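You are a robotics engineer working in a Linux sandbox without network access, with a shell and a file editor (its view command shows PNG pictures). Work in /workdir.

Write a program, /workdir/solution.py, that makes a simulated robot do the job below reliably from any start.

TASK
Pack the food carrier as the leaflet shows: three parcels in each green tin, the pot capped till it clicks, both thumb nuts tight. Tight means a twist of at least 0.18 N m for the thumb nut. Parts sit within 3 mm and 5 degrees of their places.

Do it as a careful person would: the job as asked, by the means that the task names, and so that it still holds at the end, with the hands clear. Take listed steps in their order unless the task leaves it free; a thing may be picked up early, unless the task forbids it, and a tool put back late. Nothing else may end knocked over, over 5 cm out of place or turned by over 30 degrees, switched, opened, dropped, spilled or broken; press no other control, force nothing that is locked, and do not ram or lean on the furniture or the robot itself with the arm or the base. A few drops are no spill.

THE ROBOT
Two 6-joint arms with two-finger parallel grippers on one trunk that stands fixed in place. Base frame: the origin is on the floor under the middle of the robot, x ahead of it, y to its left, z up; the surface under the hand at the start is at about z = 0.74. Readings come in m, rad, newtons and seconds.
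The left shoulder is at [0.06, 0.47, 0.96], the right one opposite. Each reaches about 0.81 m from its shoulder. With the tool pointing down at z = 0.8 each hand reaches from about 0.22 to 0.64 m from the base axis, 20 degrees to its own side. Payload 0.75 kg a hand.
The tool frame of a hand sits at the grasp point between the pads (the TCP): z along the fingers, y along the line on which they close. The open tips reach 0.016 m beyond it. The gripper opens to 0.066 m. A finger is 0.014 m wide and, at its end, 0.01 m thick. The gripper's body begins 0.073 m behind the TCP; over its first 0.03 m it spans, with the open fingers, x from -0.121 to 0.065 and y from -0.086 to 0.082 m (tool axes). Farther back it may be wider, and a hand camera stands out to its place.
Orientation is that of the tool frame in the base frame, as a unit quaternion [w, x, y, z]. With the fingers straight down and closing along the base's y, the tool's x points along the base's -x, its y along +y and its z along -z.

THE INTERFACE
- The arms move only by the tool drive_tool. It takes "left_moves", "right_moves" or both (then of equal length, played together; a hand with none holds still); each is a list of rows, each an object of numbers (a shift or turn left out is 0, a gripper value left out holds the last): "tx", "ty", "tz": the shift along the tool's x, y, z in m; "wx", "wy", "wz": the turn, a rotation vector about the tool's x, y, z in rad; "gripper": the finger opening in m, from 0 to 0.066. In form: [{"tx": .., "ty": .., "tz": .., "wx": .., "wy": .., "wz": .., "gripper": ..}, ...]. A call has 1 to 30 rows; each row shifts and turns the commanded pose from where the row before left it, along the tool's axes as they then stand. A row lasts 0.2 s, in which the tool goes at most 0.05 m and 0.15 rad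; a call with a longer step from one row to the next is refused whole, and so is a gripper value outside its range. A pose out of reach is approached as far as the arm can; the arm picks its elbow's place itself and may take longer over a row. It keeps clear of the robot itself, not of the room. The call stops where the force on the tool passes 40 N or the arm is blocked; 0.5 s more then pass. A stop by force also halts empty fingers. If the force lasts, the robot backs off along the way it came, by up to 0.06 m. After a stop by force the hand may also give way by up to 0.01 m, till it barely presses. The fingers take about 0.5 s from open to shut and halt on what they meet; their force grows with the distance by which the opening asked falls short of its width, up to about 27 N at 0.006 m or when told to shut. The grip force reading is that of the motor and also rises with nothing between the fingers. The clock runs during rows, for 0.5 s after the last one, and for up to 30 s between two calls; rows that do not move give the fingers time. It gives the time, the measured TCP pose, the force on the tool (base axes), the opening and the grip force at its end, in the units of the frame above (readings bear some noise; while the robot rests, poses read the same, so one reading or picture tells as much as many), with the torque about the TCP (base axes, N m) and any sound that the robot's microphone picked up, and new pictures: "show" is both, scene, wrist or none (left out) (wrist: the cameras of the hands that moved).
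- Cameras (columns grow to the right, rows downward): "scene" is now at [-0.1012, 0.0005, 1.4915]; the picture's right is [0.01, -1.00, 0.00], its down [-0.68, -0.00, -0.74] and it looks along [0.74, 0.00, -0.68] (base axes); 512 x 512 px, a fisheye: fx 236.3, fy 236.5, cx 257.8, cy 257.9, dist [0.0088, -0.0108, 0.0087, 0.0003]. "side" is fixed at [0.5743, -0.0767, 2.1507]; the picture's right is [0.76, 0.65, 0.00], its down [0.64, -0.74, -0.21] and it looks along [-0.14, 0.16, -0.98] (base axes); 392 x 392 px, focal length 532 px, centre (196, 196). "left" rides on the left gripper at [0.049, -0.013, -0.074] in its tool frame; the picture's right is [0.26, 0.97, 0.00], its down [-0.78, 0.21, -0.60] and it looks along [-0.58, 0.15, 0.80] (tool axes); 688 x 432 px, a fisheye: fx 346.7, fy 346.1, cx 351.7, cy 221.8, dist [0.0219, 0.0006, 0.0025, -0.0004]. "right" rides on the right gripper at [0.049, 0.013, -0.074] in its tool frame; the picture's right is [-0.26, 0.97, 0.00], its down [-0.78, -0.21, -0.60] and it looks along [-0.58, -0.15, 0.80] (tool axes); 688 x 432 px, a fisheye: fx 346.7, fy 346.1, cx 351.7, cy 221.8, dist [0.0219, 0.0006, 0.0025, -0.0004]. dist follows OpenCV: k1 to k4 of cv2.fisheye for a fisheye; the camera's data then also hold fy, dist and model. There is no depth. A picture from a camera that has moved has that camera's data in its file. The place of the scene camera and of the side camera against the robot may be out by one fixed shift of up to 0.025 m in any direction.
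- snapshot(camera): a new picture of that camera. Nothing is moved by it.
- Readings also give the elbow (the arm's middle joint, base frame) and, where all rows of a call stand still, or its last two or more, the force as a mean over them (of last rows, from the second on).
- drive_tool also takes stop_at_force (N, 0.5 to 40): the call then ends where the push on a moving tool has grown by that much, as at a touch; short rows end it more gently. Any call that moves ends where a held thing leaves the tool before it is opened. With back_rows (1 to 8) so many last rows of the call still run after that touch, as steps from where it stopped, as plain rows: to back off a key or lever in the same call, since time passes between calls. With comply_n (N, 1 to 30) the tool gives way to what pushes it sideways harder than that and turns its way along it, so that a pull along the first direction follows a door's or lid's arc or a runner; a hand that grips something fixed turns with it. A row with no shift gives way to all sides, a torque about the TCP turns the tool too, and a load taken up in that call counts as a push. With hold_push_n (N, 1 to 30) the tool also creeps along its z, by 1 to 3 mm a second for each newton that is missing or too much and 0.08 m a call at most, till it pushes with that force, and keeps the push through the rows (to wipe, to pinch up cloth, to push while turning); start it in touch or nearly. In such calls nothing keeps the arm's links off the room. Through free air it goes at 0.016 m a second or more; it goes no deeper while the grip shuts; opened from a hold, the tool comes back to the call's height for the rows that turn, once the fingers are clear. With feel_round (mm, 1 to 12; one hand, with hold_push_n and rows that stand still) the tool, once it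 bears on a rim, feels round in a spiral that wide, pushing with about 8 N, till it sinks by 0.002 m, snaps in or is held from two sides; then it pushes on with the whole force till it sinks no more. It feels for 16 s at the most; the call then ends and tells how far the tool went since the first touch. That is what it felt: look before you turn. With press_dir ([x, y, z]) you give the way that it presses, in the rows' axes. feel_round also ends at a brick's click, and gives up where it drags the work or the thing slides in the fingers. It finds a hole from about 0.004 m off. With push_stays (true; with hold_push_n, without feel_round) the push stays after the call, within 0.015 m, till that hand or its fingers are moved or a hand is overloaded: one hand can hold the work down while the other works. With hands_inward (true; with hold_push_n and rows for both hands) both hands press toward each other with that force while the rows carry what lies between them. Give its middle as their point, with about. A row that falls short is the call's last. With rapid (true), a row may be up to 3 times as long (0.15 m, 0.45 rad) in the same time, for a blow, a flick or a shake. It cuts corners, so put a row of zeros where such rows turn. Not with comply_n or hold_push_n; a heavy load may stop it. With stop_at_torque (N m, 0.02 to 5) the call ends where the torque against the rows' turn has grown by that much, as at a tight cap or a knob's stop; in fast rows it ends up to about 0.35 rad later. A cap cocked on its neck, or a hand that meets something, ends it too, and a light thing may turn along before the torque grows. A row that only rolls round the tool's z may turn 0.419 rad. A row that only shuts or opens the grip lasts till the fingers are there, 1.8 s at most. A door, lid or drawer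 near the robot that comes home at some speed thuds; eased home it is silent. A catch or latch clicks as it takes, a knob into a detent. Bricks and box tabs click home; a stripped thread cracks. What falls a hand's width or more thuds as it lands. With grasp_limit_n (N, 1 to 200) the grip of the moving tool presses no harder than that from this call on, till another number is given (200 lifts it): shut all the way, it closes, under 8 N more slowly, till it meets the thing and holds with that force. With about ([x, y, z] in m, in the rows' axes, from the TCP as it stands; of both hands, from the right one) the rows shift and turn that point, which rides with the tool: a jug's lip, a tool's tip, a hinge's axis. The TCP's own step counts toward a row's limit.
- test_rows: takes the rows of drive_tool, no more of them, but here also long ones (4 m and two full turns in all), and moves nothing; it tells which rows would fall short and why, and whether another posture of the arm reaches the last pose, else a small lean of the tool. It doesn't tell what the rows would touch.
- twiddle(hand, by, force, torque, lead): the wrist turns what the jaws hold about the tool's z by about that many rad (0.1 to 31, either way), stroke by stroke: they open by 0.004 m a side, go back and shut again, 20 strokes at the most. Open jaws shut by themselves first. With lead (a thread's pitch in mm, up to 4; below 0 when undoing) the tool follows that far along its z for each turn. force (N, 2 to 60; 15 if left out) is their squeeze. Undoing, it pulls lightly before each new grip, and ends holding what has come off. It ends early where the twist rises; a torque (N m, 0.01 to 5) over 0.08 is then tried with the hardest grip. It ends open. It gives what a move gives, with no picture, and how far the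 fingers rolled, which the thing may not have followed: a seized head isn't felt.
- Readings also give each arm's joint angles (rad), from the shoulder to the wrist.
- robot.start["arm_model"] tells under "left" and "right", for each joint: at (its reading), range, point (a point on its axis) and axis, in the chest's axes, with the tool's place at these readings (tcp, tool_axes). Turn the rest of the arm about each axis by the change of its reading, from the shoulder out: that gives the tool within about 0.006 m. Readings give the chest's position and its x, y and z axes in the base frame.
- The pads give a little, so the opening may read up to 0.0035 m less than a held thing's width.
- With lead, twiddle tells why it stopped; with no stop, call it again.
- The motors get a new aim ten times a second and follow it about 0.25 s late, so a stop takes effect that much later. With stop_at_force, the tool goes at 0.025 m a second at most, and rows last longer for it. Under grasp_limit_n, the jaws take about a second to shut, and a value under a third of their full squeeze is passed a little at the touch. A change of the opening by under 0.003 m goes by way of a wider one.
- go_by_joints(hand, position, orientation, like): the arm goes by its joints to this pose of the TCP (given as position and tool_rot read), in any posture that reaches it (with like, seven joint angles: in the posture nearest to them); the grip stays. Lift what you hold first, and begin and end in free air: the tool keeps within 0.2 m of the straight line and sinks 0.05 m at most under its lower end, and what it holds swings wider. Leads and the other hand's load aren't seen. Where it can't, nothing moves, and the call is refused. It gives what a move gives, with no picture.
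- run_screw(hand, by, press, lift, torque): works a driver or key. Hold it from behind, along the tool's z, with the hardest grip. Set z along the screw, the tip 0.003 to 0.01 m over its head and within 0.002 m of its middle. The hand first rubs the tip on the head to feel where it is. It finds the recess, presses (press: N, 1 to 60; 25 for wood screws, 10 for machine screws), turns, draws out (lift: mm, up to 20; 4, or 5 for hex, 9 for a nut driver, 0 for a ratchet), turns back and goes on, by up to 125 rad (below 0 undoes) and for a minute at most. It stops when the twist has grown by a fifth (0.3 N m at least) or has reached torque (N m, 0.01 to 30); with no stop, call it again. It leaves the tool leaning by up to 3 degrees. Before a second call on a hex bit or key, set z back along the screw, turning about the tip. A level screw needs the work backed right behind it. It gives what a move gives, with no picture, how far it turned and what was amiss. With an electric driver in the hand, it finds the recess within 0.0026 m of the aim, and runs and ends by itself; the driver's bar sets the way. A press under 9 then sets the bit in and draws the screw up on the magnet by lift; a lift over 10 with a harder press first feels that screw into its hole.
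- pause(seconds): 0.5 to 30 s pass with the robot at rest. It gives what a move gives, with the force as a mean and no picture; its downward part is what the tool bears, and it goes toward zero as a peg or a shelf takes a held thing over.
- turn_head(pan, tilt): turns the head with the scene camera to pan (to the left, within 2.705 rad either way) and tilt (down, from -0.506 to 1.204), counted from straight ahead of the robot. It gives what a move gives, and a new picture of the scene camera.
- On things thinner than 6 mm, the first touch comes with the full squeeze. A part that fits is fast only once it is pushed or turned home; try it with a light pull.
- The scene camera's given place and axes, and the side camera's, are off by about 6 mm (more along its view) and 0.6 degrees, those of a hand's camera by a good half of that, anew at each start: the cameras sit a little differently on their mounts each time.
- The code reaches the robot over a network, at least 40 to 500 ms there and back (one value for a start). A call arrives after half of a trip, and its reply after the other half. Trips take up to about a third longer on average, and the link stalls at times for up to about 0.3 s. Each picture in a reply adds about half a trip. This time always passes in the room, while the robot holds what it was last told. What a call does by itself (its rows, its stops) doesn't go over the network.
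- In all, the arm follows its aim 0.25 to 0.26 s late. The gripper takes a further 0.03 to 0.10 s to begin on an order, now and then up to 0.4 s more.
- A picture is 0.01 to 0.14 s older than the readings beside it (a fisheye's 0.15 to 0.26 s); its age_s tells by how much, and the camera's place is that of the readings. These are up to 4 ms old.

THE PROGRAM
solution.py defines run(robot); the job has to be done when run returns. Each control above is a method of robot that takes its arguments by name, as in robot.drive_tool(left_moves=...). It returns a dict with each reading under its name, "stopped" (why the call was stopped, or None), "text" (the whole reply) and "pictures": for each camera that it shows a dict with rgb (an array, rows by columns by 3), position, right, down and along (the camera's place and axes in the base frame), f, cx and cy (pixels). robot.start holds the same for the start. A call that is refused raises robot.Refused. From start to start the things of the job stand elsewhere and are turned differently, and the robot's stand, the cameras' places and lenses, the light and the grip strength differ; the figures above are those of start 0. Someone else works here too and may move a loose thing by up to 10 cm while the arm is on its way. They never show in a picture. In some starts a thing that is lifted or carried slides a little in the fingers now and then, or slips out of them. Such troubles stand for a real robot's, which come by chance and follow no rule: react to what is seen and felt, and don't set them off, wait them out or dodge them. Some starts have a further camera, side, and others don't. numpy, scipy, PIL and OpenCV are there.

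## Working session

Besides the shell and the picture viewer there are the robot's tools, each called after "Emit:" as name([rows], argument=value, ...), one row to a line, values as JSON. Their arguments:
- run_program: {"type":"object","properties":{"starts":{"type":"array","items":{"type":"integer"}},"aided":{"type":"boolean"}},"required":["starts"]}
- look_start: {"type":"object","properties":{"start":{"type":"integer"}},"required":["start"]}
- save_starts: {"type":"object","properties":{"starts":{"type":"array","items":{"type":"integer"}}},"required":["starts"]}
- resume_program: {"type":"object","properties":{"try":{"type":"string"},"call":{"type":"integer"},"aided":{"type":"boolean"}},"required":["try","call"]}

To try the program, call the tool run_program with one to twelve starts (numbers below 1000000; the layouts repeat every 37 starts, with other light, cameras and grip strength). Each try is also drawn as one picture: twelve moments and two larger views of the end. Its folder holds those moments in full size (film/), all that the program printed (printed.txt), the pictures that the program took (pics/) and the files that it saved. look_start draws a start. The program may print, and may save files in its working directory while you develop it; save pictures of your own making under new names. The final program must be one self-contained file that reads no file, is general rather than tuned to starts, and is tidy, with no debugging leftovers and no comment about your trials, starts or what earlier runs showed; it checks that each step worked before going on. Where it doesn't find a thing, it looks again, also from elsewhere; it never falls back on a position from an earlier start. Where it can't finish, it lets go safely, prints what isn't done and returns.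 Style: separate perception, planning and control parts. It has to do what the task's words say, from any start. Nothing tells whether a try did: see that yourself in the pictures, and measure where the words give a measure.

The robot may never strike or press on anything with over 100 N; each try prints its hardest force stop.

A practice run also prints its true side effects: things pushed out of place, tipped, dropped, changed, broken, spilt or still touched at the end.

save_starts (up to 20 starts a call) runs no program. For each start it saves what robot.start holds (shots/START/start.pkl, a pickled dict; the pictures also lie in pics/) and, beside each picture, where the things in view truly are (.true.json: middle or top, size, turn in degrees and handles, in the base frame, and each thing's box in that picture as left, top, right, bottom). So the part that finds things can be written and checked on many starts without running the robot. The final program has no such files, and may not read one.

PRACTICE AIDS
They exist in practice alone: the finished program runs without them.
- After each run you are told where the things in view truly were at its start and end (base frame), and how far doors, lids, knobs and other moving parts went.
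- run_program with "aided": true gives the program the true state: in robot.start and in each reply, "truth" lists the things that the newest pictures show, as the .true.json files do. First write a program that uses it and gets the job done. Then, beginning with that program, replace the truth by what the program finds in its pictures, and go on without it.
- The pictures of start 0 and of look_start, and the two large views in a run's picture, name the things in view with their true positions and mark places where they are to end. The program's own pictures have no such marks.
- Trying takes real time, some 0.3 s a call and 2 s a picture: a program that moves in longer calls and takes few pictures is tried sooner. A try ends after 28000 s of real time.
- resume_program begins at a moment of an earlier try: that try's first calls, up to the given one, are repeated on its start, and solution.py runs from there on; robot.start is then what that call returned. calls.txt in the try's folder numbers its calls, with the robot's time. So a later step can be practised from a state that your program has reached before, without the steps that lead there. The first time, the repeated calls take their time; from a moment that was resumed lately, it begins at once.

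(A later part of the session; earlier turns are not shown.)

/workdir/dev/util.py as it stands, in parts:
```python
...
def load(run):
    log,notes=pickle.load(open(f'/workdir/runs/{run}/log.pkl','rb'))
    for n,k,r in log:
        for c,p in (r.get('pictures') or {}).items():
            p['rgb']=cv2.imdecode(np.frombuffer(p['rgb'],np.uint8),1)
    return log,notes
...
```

View /workdir/v/a.png

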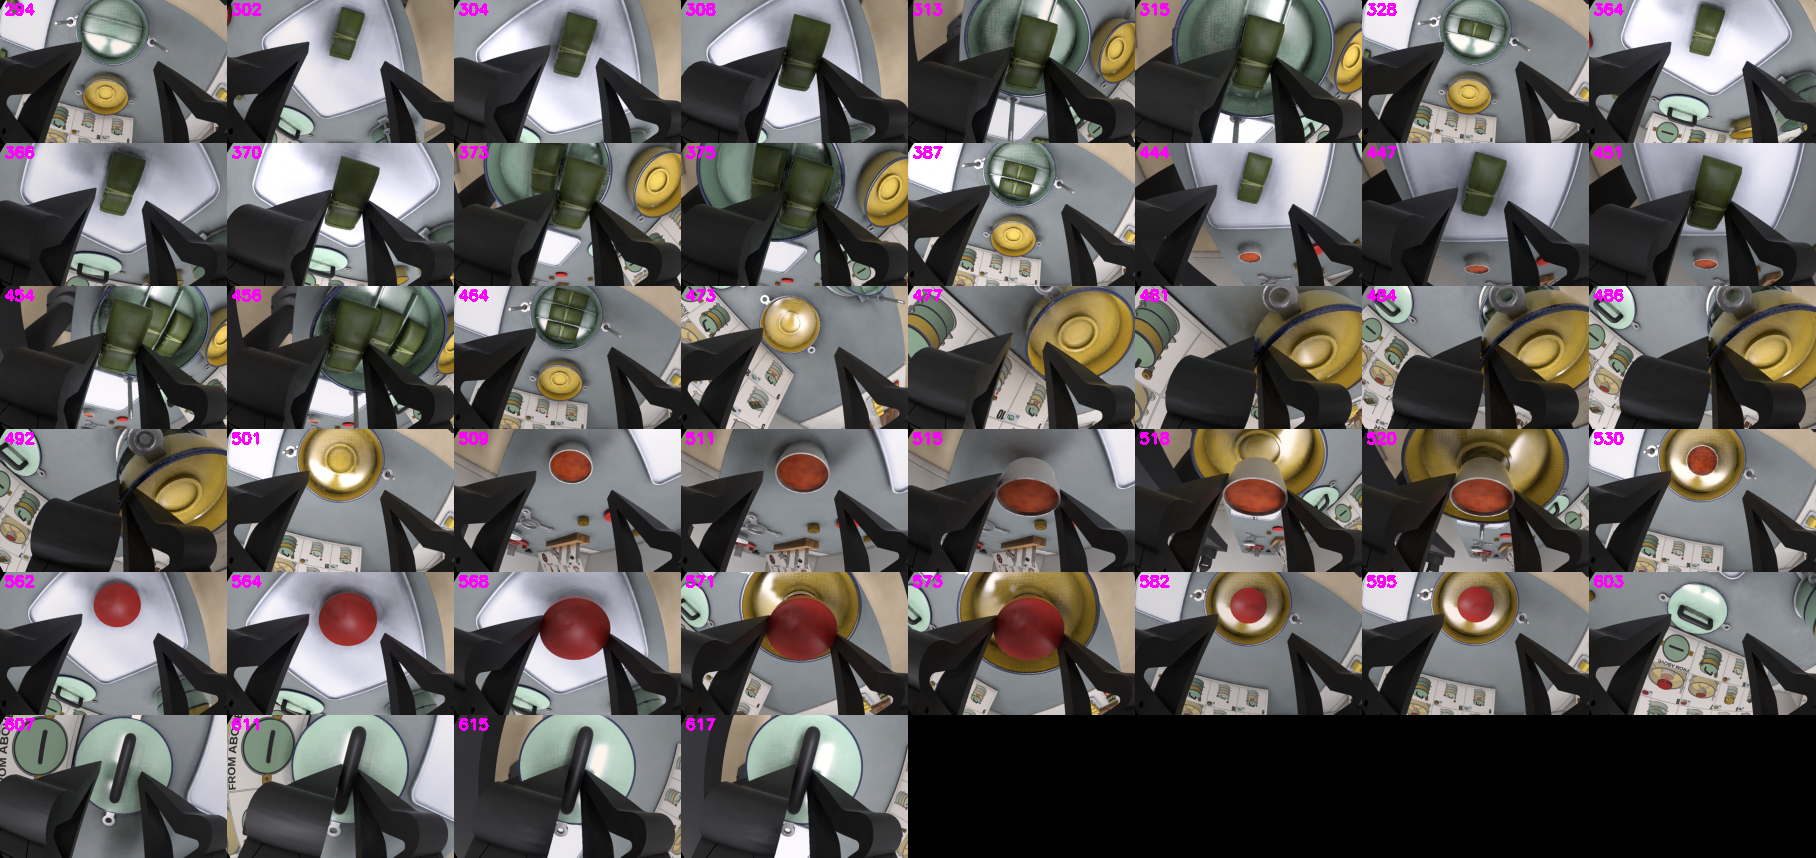

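```bash
cd /workdir && cat src/b_dims.py src/d_outlines.py | head -330; sed -n 120,200p src/c_pictures.py; python3 -c "
import cv2,numpy as np
ims=[cv2.resize(cv2.imread(f'runs/041_start1009/pics/{k}_left.png')[0:230,180:520],None,fx=2.6,fy=2.6,interpolation=cv2.INTER_CUBIC) for k in (294,328,387,464)]
cv2.imwrite('v/a.png',np.vstack([np.hstack(ims[:2]),np.hstack(ims[2:])]))"
```

```text
# ======================================================================================
# The parts. Each has its origin in the middle of its foot and its x along its length.
# ======================================================================================

TABLE_Z = 0.74


class S:
    """The sizes of the parts as a camera sees their edges: _r is a radius, _t half a thickness, _z a height over the foot."""

    # The frame: a round plate with two tabs, on which the rods stand.
    plate_r, plate_z, tab_x, tab_y = 69.64 * MM, 5.39 * MM, 91.65 * MM, 11.63 * MM
    rod_x, rod_z, tip_r = 79.04 * MM, 137.8 * MM, 1.96 * MM
    # A tin: its rolled rim, its two ears and the ribs on its floor.
    bead_r, bead_z, bead_t = 65.07 * MM, 35.58 * MM, 1.49 * MM
    ear_r, hole_r, ear_z = 9.44 * MM, 4.57 * MM, 29.32 * MM
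    rib_y, rib_half, rib_z = 17.36 * MM, 1.83 * MM, 10.12 * MM
    # The lid and its handle.
    lid_bead_r, lid_bead_z, lid_bead_t = 65.41 * MM, 3.1 * MM, 0.93 * MM
    lid_ear_z, lid_top_z, handle_r, handle_z = 2.78 * MM, 12 * MM, 5.73 * MM, 34.54 * MM
    # A thumb nut: a disc on a hub.
    nut_r, nut_foot, nut_z = 13.12 * MM, 2.92 * MM, 13.66 * MM
    hub_r, hub_foot, bore_r = 6.7 * MM, -1.5 * MM, 3.77 * MM
    # The pot and its cap.
    pot_r, pot_z, mouth_r = 24.49 * MM, 24.44 * MM, 22.69 * MM
    cap_r, cap_foot, cap_z = 27.33 * MM, -0.51 * MM, 8.01 * MM
    # A parcel: half its length and width, its height, how much thinner its ends are and how round its edges.
    parcel_x, parcel_y, parcel_z, parcel_slope, parcel_round = 31.62 * MM, 14.28 * MM, 14.99 * MM, 5.56 * MM, 3.73 * MM


TRAY_HALF_SIZE, TRAY_FLOOR_Z, TRAY_RIM_Z = np.array([100 * MM, 92.5 * MM]), TABLE_Z + 4 * MM, TABLE_Z + 10 * MM
LEAFLET_HALF_WIDTH, LEAFLET_HEIGHT, LEAFLET_LEAN = 0.21, 0.265, 30 * DEG
PLATFORM_FRONT_X, PLATFORM_TOP_Z = 0.178, 0.838
RODS = np.array([(-S.rod_x, 0, 0), (S.rod_x, 0, 0)])
WIDEST_OPENING = 66 * MM
FIRST_TIER_Z, TIER_HEIGHT, TIN_FLOOR_Z, LANE_PITCH, CAP_SEAT_Z = 7 * MM, 38 * MM, 4.5 * MM, 35 * MM, 18.5 * MM
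THREAD_PITCH = 1 * MM
# Heights over the frame's foot: a nut on the lid, a nut on the first thread, and the lowest that the fingertips may go there.
NUT_SEAT_Z, NUT_START_Z, OVER_LID_Z = 126.5 * MM, 132.5 * MM, 134.7 * MM
ALL_THE_WAY = NUT_SEAT_Z - 5 * MM


# ======================================================================================
# Perception: the outlines that the parts show to a camera
# ======================================================================================

@dataclass
class Curve:
    """An edge of a part. Seen from the camera, the channel is higher on the left of the tangents."""
    name: str
    points: np.ndarray
    tangents: np.ndarray
    channel: str
    contrast: float
    reach: float = 1.0

    def only(self, keep):
        return Curve(self.name, self.points[keep], self.tangents[keep], self.channel, self.contrast, self.reach)


def circle(radius, z, count, x=0.0):
    angles = (np.arange(count) + 0.5) * 2 * np.pi / count
    return heading(angles) * radius + (x, 0, z), heading(angles + np.pi / 2)


def segment(start, end, count):
    return np.linspace(start, end, count), np.tile(unit(np.subtract(end, start)), (count, 1))


def joined(*pieces):
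    return tuple(np.vstack(part) for part in zip(*pieces))


def flanks(points, tangents, radius, eye):
    """The two outlines of a tube: the one on its right, and the one on its left, which runs backward."""
    side = unit(np.cross(tangents, eye - points)) * radius
    return (points + side, tangents), (points - side, -tangents)


def silhouette(cloud, eye, count):
    """The outline of a convex body that is given by points on it."""
    ahead = unit(cloud.mean(0) - eye)
    right = unit(np.cross(ahead, (0.3, 1.0, 0.0)))
    rays = cloud - eye
    flat = rays @ np.array([right, np.cross(right, ahead)]).T / (rays @ ahead)[:, None]
    order = cv2.convexHull((flat * 1000).astype(np.float32), returnPoints=False)[:, 0]
    order = np.r_[order, order[0]]
    way = np.r_[0, np.cumsum(np.linalg.norm(np.diff(flat[order], axis=0), axis=1))]

    def along(shares):
        return np.stack([np.interp(shares % 1 * way[-1], way, cloud[order, c]) for c in range(3)], -1)

    shares = np.arange(count) / count
    return along(shares), unit(along(shares + 0.3 / count) - along(shares - 0.3 / count))


def hidden_by_drum(points, eye, radius, top, x=0.0):
    """Whether an upright cylinder with this top stands between the points and the eye."""
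    shares = np.clip((top - points[:, 2]) / (eye[2] - points[:, 2]), 0, 1)
    way = points[:, None] + (eye - points)[:, None] * (shares[:, None] * np.linspace(0.2, 1, 8))[..., None]
    return (np.hypot(way[..., 0] - x, way[..., 1]) < radius).any(1) & (shares > 0)


def rim_curves(eye, radius, z, thickness):
    """The two edges of a rolled navy rim, which the picture's blur widens."""
    outer, inner = flanks(*circle(radius, z, 90), np.hypot(thickness, 0.0035 * np.linalg.norm(eye)), eye)
    return [Curve('rim', *inner, 'navy', 0.12), Curve('rim outside', *outer, 'navy', 0.08, 2.5 * MM)]


def ear_curves(eye, z, rim_r, rim_z):
    curves = []
    for x in (-S.rod_x, S.rod_x):
        points, tangents = circle(S.hole_r, z, 14, x)
        for curve in (Curve('ear', *circle(S.ear_r, z, 28, x), 'bright', 0.1, 3 * MM), Curve('hole', points, -tangents, 'bright', 0.1, 2 * MM)):
            free = np.abs(curve.points[:, 0]) > S.rod_x - 5.5 * MM
            curves.append(curve.only(free & ~hidden_by_drum(curve.points, eye, rim_r + 1.5 * MM, rim_z)))
    return curves


def tin_outline(eye):
    return rim_curves(eye, S.bead_r, S.bead_z, S.bead_t) + ear_curves(eye, S.ear_z, S.bead_r + S.bead_t, S.bead_z + S.bead_t)


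def ribbed_tin_outline(eye):
    """Seen from the side, each rib shows a dark flank below its bright crest."""
    curves, side = tin_outline(eye), np.sign(eye[1])
    if abs(eye[1]) > 0.45 * eye[2]:
        for y in (-S.rib_y, S.rib_y):
            edge = y + side * S.rib_half
            curves.append(Curve('rib', *segment((50 * MM * side, edge, S.rib_z), (-50 * MM * side, edge, S.rib_z), 30), 'bright', 0.12, 3 * MM))
    return curves


def lid_outline(eye):
    bar = flanks(*segment((-25 * MM, 0, S.handle_z), (25 * MM, 0, S.handle_z), 25), S.handle_r, eye)
    return [*rim_curves(eye, S.lid_bead_r, S.lid_bead_z, S.lid_bead_t), Curve('handle', *joined(*bar), 'dark', 0.25),
            *ear_curves(eye, S.lid_ear_z, S.lid_bead_r + S.lid_bead_t, S.lid_bead_z + S.lid_bead_t)]


def frame_outline(eye):
    plate = Curve('rim', *circle(S.plate_r, S.plate_z, 90), 'bright', 0.1)
    curves = [plate.only(np.abs(plate.points[:, 1]) > S.tab_y + 3 * MM)]
    near, far, y, z = S.plate_r + 3 * MM, S.tab_x, S.tab_y, S.plate_z
    tab = joined(segment((near, -y, z), (far - 2 * MM, -y, z), 7), segment((far, 2 * MM - y, z), (far, y - 2 * MM, z), 7),
                 segment((far - 2 * MM, y, z), (near, y, z), 7))
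    for side in (-1, 1):
        curves.append(Curve('tab', *(part * (side, side, 1) for part in tab), 'bright', 0.1, 4 * MM))
        curves.append(Curve('tip', *circle(S.tip_r, S.rod_z, 14, side * S.rod_x), 'bright', 0.15, 2 * MM))
    return curves


def drum_outline(eye, radius, foot, top, count=60):
    return silhouette(np.vstack([circle(radius, z, 72)[0] for z in (foot, top)]), eye, count)


def in_line_with_drum(points, eye, radius, foot, top):
    """Whether the lines of sight through these points pass through a small upright cylinder."""
    x, y, z = np.moveaxis(points[:, None] + unit(points - eye)[:, None] * np.arange(-25, 26)[:, None] * MM, -1, 0)
    return ((np.hypot(x, y) < radius) & (z > foot) & (z < top)).any(1)


def nut_outline(eye):
    """A knurled disc on a narrow hub. From above, the bright top also stands out against the darker flank on the near side."""
    disc, hub, facing = (S.nut_r, S.nut_foot, S.nut_z), (S.hub_r, S.hub_foot, S.nut_foot), unit(eye - UP * S.nut_foot)[2]
    rim, (points, tangents) = Curve('rim', *drum_outline(eye, *disc), 'brassy', 0.2), circle(S.bore_r, S.nut_z if facing > 0 else S.hub_foot, 16)
    bore = [Curve('bore', points, -np.sign(facing) * tangents, 'bright', 0.2, 2 * MM)] if abs(facing) > 0.3 else []
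    if facing > 0.4:
        top = Curve('top', *circle(S.nut_r, S.nut_z, 48), 'brass', 0.15, 2 * MM)
        return [rim, top.only(dot(unit(top.points * (1, 1, 0)), unit(eye - top.points)) > 0.2), *bore]
    neck = Curve('rim', *drum_outline(eye, *hub, 36), 'brassy', 0.2)
    return [rim.only(~in_line_with_drum(rim.points, eye, *hub)), neck.only(~in_line_with_drum(neck.points, eye, *disc)), *bore]


def cap_outline(eye):
    return [Curve('rim', *drum_outline(eye, S.cap_r, S.cap_foot, S.cap_z), 'red', 0.3)]


def pot_outline(eye):
    """The inner edge of the pot's pale rim."""
    return [Curve('rim', *circle(S.mouth_r, S.pot_z, 60), 'not blue', 0.15)]


def parcel_outline(eye):
    """A parcel is a pillow: full in the middle, thinner at its ends."""
    along, angle = np.meshgrid(np.sin(np.linspace(-1, 1, 11) * np.pi / 2), (np.arange(16) + 0.5) * np.pi / 8)
    across = np.sign(np.cos(angle)) * (S.parcel_y - S.parcel_round) + S.parcel_round * np.cos(angle)
    cloud = np.stack([along * S.parcel_x, across, (S.parcel_z - S.parcel_slope * along ** 4) * (1 + np.sin(angle)) / 2], -1)
    return [Curve('rim', *silhouette(cloud.reshape(-1, 3), eye, 64), 'leaf', 0.16)]


# One finger's tip edge and the two edges that run back from it, in the tool's axes with y counted from the pad.
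FINGER_EDGES = np.array([(13.9, 14.1, -12.0), (8.9, 0.1, 15.9), (-1.2, -0.1, 15.2), (-17.7, 4.4, -30.0)]) * MM


def finger_outline(opening):
    corners = FINGER_EDGES + (0, opening / 2, 0)
    points, tangents = joined(*(segment(a + (b - a) * margin, b - (b - a) * margin, 10)
                                for a, b, margin in zip(corners, corners[1:], (0.08, 0.22, 0.08))))
    mirror = np.array([1, -1, 1])
    return [Curve('finger', *joined((points, tangents), (points * mirror, -tangents * mirror)), 'dark', 0.25)]
    def on_plane(self, pixels, z):
        eye = self.eye
        rays = self.lens.rays(np.asarray(pixels, float)) @ eye[:3, :3].T
        return eye[:3, 3] + rays * ((z - eye[2, 3]) / np.minimum(rays[..., 2:], -1e-3))

    def sample(self, pixels):
        """Balanced colours at these pixels, and whether each can be seen."""
        colours = cv2.remap(self.rgb, pixels.astype(np.float32), None, cv2.INTER_LINEAR) / self.white
        return np.minimum(colours, 255 / self.white.max()), self.clear(pixels)

    def hide(self, points):
        """Marks what lies behind the body that these points span as hidden."""
        hull = cv2.convexHull(np.rint(self.project(points)).astype(np.int32))
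        mask = cv2.fillConvexPoly(np.zeros(self.blocked.shape, np.uint8), hull, 1)
        self.blocked = self.blocked | (cv2.dilate(mask, np.ones((7, 7), np.uint8)) > 0)

    def clear(self, pixels):
        spots = np.clip(np.rint(pixels), 0, self.lens.size - 1).astype(int)
        return ~self.blocked[spots[..., 1], spots[..., 0]]
```

View /workdir/v/a.png

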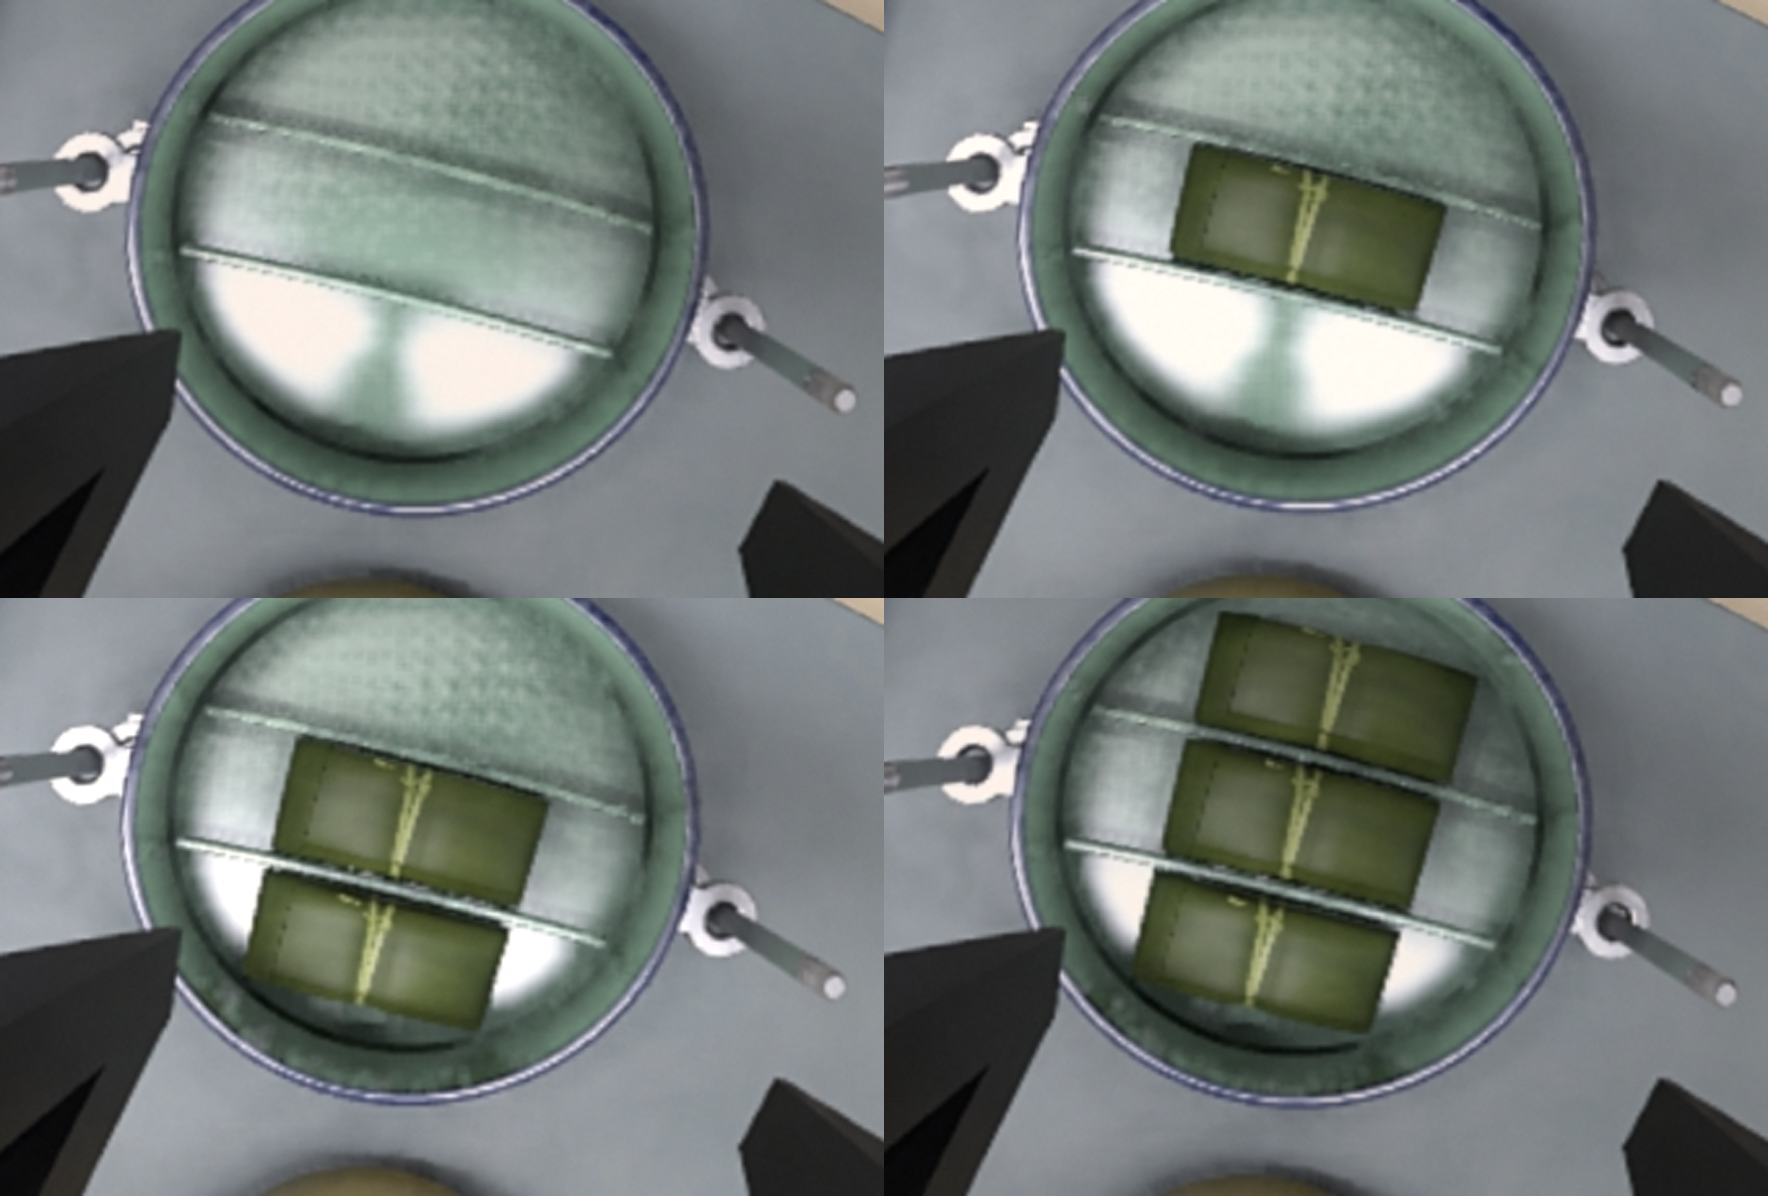

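```bash
cd /workdir && export OMP_NUM_THREADS=1 OPENBLAS_NUM_THREADS=1 && ls runs | tail -100 | tr '\n' ' '; cat > dev/aidedlist.py <<'EOF'
import pickle,glob,os
for f in sorted(glob.glob('/workdir/runs/0[23]*_start*/log.pkl')):
    try: D=pickle.load(open(f,'rb'))
    except Exception as e: print(f,'ERR',e); continue
    L=D['log']; n=sum(1 for e in L if isinstance(e[2],dict) and e[2].get('truth'))
    if n: print(f.split('/')[-2],'base',D.get('base'),'calls',len(L),'with truth',n)
EOF
time python3 dev/aidedlist.py; cat dev/hooks.py | head -120
```

```text
025_start13 025_start2 025_start23 025_start28 025_start6 026_start111 026_start112 026_start114 026_start115 026_start116 026_start118 026_start119 026_start122 026_start123 026_start139 027_start122 027_start200 027_start201 027_start202 027_start203 027_start204 027_start205 027_start206 027_start207 027_start208 027_start209 027_start210 028_start1 029_start211 029_start212 030_start213 030_start214 030_start215 031_start223 031_start225 031_start231 031_start241 031_start242 031_start243 031_start246 031_start248 031_start252 031_start257 032_start225 033_start223 033_start225 033_start241 033_start248 033_start252 033_start257 034_start296 034_start298 034_start300 034_start301 034_start302 034_start303 034_start304 034_start306 034_start308 034_start309 034_start310 034_start323 035_start370 035_start375 035_start376 035_start380 035_start382 035_start398 036_start380 037_start417 037_start434 037_start436 037_start438 037_start439 037_start440 037_start441 037_start443 038_start1000 038_start1001 038_start1002 038_start1003 038_start1004 038_start1005 038_start1006 038_start1007 039_start38 039_start41 039_start43 039_start57 040_start38 040_start41 040_start57 041_start1008 041_start1009 041_start1010 041_start1011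 041_start1012 041_start1013 041_start1014 041_start1015 020_start0 base 320 calls 88 with truth 88
021_start0 base 271 calls 271 with truth 271
022_start0 base 504 calls 2 with truth 2
026_start112 base 0 calls 588 with truth 588
027_start122 base 0 calls 47 with truth 47
027_start200 base 0 calls 47 with truth 47
027_start201 base 0 calls 47 with truth 47
027_start202 base 0 calls 47 with truth 47
027_start203 base 0 calls 47 with truth 47
027_start204 base 0 calls 47 with truth 47
027_start205 base 0 calls 47 with truth 47
027_start206 base 0 calls 47 with truth 47
027_start207 base 0 calls 47 with truth 47
027_start208 base 0 calls 47 with truth 47
027_start209 base 0 calls 47 with truth 47
027_start210 base 0 calls 47 with truth 47
029_start211 base 0 calls 126 with truth 126
029_start212 base 0 calls 119 with truth 119
030_start213 base 0 calls 201 with truth 201
030_start214 base 0 calls 197 with truth 197
030_start215 base 0 calls 343 with truth 343
031_start223 base 0 calls 480 with truth 480
031_start225 base 0 calls 2047 with truth 2047
031_start231 base 0 calls 930 with truth 930
031_start241 base 0 calls 2015 with truth 2015
031_start242 base 0 calls 1037 with truth 1037
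031_start243 base 0 calls 893 with truth 893
031_start246 base 0 calls 873 with truth 873
031_start248 base 0 calls 504 with truth 504
031_start252 base 0 calls 422 with truth 422
031_start257 base 0 calls 431 with truth 431
033_start223 base 0 calls 927 with truth 927
033_start225 base 0 calls 896 with truth 896
033_start241 base 0 calls 931 with truth 931
033_start248 base 0 calls 911 with truth 911
033_start252 base 0 calls 922 with truth 922
033_start257 base 0 calls 853 with truth 853
034_start298 base 0 calls 1042 with truth 1042
034_start300 base 0 calls 1002 with truth 1002
034_start303 base 0 calls 962 with truth 962
034_start304 base 0 calls 966 with truth 966
034_start309 base 0 calls 920 with truth 920
034_start310 base 0 calls 894 with truth 894
034_start323 base 0 calls 1004 with truth 1004
035_start370 base 0 calls 949 with truth 949
035_start375 base 0 calls 950 with truth 950
035_start376 base 0 calls 935 with truth 935
035_start380 base 0 calls 482 with truth 482
035_start382 base 0 calls 1094 with truth 1094
035_start398 base 0 calls 1009 with truth 1009
036_start380 base 340 calls 78 with truth 78
037_start417 base 0 calls 1054 with truth 1054
037_start434 base 0 calls 874 with truth 874
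037_start436 base 0 calls 884 with truth 884
037_start438 base 0 calls 995 with truth 995
037_start439 base 0 calls 1046 with truth 1046
037_start440 base 0 calls 944 with truth 944
037_start441 base 0 calls 1343 with truth 1343
037_start443 base 0 calls 910 with truth 910
039_start38 base 0 calls 47 with truth 47
039_start41 base 0 calls 47 with truth 47
039_start43 base 0 calls 47 with truth 47
039_start57 base 0 calls 47 with truth 47

# ---- development hooks
import pickle, io, base64, zlib, time, traceback
np.set_printoptions(precision=1,suppress=True,linewidth=220)
class Dev: robot=None; lines=[]; pictures=[]; base=0; saves={}; t0=0; chunk=0
class Logged:
    def __init__(s,robot): s._r=robot; s.start=robot.start; s.Refused=robot.Refused; s.log=[('start',{},robot.start)]
    def __getattr__(s,name):
        f=getattr(s._r,name)
        def g(**kw):
            r=f(**kw); s.log.append((name,kw,{k:v for k,v in r.items() if k!='pictures'})); return r
        return g
def calls(): return Dev.base+len(Dev.robot.log)-1 if Dev.robot else 0
def note(*a): Dev.lines.append(f'{calls():3d} '+' '.join(f'{x:.2f}' if isinstance(x,float) else str(x) for x in a))
def md(d): return np.asarray(d)/([MM]*3+[DEG]*3)
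def note_move(a):
    extra=[l[:200] for l in odd_lines(a.text) if not l.startswith('stop')]
    note(' ',a.name[0],'p',a.pose[:3,3]*1e3,'e',md(difference(a.pose,a.aimed)),'F',a.force,'w',a.opening*1e3,a.stopped or '',*extra)
def note_picture(p):
    if len(Dev.pictures)>=40: flush()
    p.i=calls(); p.marks=[]; p.state=[]; Dev.pictures.append(p)
def flush():
    pics=[dict(i=p.i,h='left' if p.camera.chain.shoulder[1]>0 else 'right',jpg=cv2.imencode('.png',p.rgb)[1].tobytes(),joints=p.joints,opening=p.opening,marks=p.marks,state=p.state,white=p.white) for p in Dev.pictures]
    pickle.dump(pics,open(f'pics{Dev.chunk}.pkl','wb')); Dev.chunk+=1; Dev.pictures=[]
    import resource; note('rss',resource.getrusage(0).ru_maxrss//1024); open('notes.txt','w').write('\n'.join(Dev.lines)+'\n')
def note_fit(*sightings):
    for s in sightings:
        if getattr(s.picture,'state',None) is not None and s.thing: s.picture.state.append((s.thing.kind.name,s.thing.pose.copy()))
        if hasattr(s.picture,'marks'): s.picture.marks.append((s.picture.project(apply(s.placed,s.points)),(s.weights>0.25)&(np.abs(s.misses())<1.5),s.visible))
def truth_of(kind,near):
    names={'carrier frame':FRAME,'ribbed tin':GREEN_TIN,'sauce tin':SAUCE_TIN,'carrier lid':LID,'steamed leaf parcel':PARCEL,'chilli paste pot':POT,'pot cap':CAP,'thumb nut':NUT}
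    T=[r['truth'] for n,k,r in Dev.robot.log if r.get('truth')]
    c=[t for t in (T[-1] if T else []) if names.get(t['name']) is kind and np.linalg.norm(np.subtract(t['centre'],near))<0.09]
    return min(c,key=lambda t:np.linalg.norm(np.subtract(t['centre'],near))) if c else None
def note_thing(tag,th,*more):
    c=apply(th.pose,(0,0,th.kind.height/2)); t=truth_of(th.kind,c)
    e='' if t is None else f"err {(c-t['centre'])*1e3} yaw {wrapped(yaw_of(th.pose)/DEG-t['yaw'],180):.1f} truetilt {t['tilt']}"
    note(tag,th.kind.name,th.position*1e3,f'yaw {yaw_of(th.pose)/DEG:.1f} tilt {tilt_of(th.pose)/DEG:.1f}',e,*more)
class Saver(pickle.Pickler):
    def persistent_id(s,o):
        if isinstance(o,type) and globals().get(o.__name__) is o and o.__module__==Dev.__module__: return ('g',o.__name__)
        if isinstance(o,Kind): return ('k',o.name)
        if isinstance(o,Logged): return ('r','')
        if isinstance(o,Picture): return ('n','')
    def reducer_override(s,o):
        if type(o).__module__==Dev.__module__ and not isinstance(o,type) and hasattr(o,'__dict__'): return object.__new__,(type(o),),o.__dict__
        return NotImplemented
class Loader(pickle.Unpickler):
    def persistent_load(s,p): return {'g':lambda:globals()[p[1]],'k':lambda:[k for k in KINDS if k.name==p[1]][0],'r':lambda:Dev.robot,'n':lambda:None}[p[0]]()
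def frozen(o):
    b=io.BytesIO(); Saver(b).dump(o); return b.getvalue()
Reach.shunned=[]
def thawed(b): return Loader(io.BytesIO(b)).load()
def checkpoint(name,job):
    Dev.saves[calls()]=(name,frozen(job)); note('== checkpoint',name,'t',Dev.robot.log[-1][2].get('time_s',''),'cpu',time.process_time()-Dev.t0)
def dump():
    flush()
    pickle.dump(dict(pics=[],saves=Dev.saves,log=[(n,k,{a:b for a,b in r.items() if a!='pictures'}) for n,k,r in Dev.robot.log],base=Dev.base),open('log.pkl','wb'))
real_run=globals().get('run')
def run(robot):
    Dev.robot=Logged(robot); Dev.t0=time.process_time()
    try: (globals().get('body') or real_run)(Dev.robot)
    except Exception: note(traceback.format_exc()); print(calls(),[l for l in Dev.lines if 'checkpoint' in l][-1:],traceback.format_exc().splitlines()[-1])
    finally: dump()
def odd_lines(text):
    import re
    return [l for l in text.split('\n') if not re.match(r'(left|right)_(pos|tool|force|wrist|grip|finger|joint|elbow|mean)|time_s|chest|head pan|.*joints allow',l)]
def truths(*names):
    T=[r['truth'] for n,k,r in Dev.robot.log if r.get('truth')]
    return ' '.join(f"{t['name'][-3:]}{[round(x*1e3) for x in t['centre']]}y{t['yaw']:.0f}t{t['tilt']}" for t in (T[-1] if T else []) if t['name'] in names and t['centre'][2]>0.8)
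real	0m10.113s
user	0m6.047s
sys	0m2.099s
```

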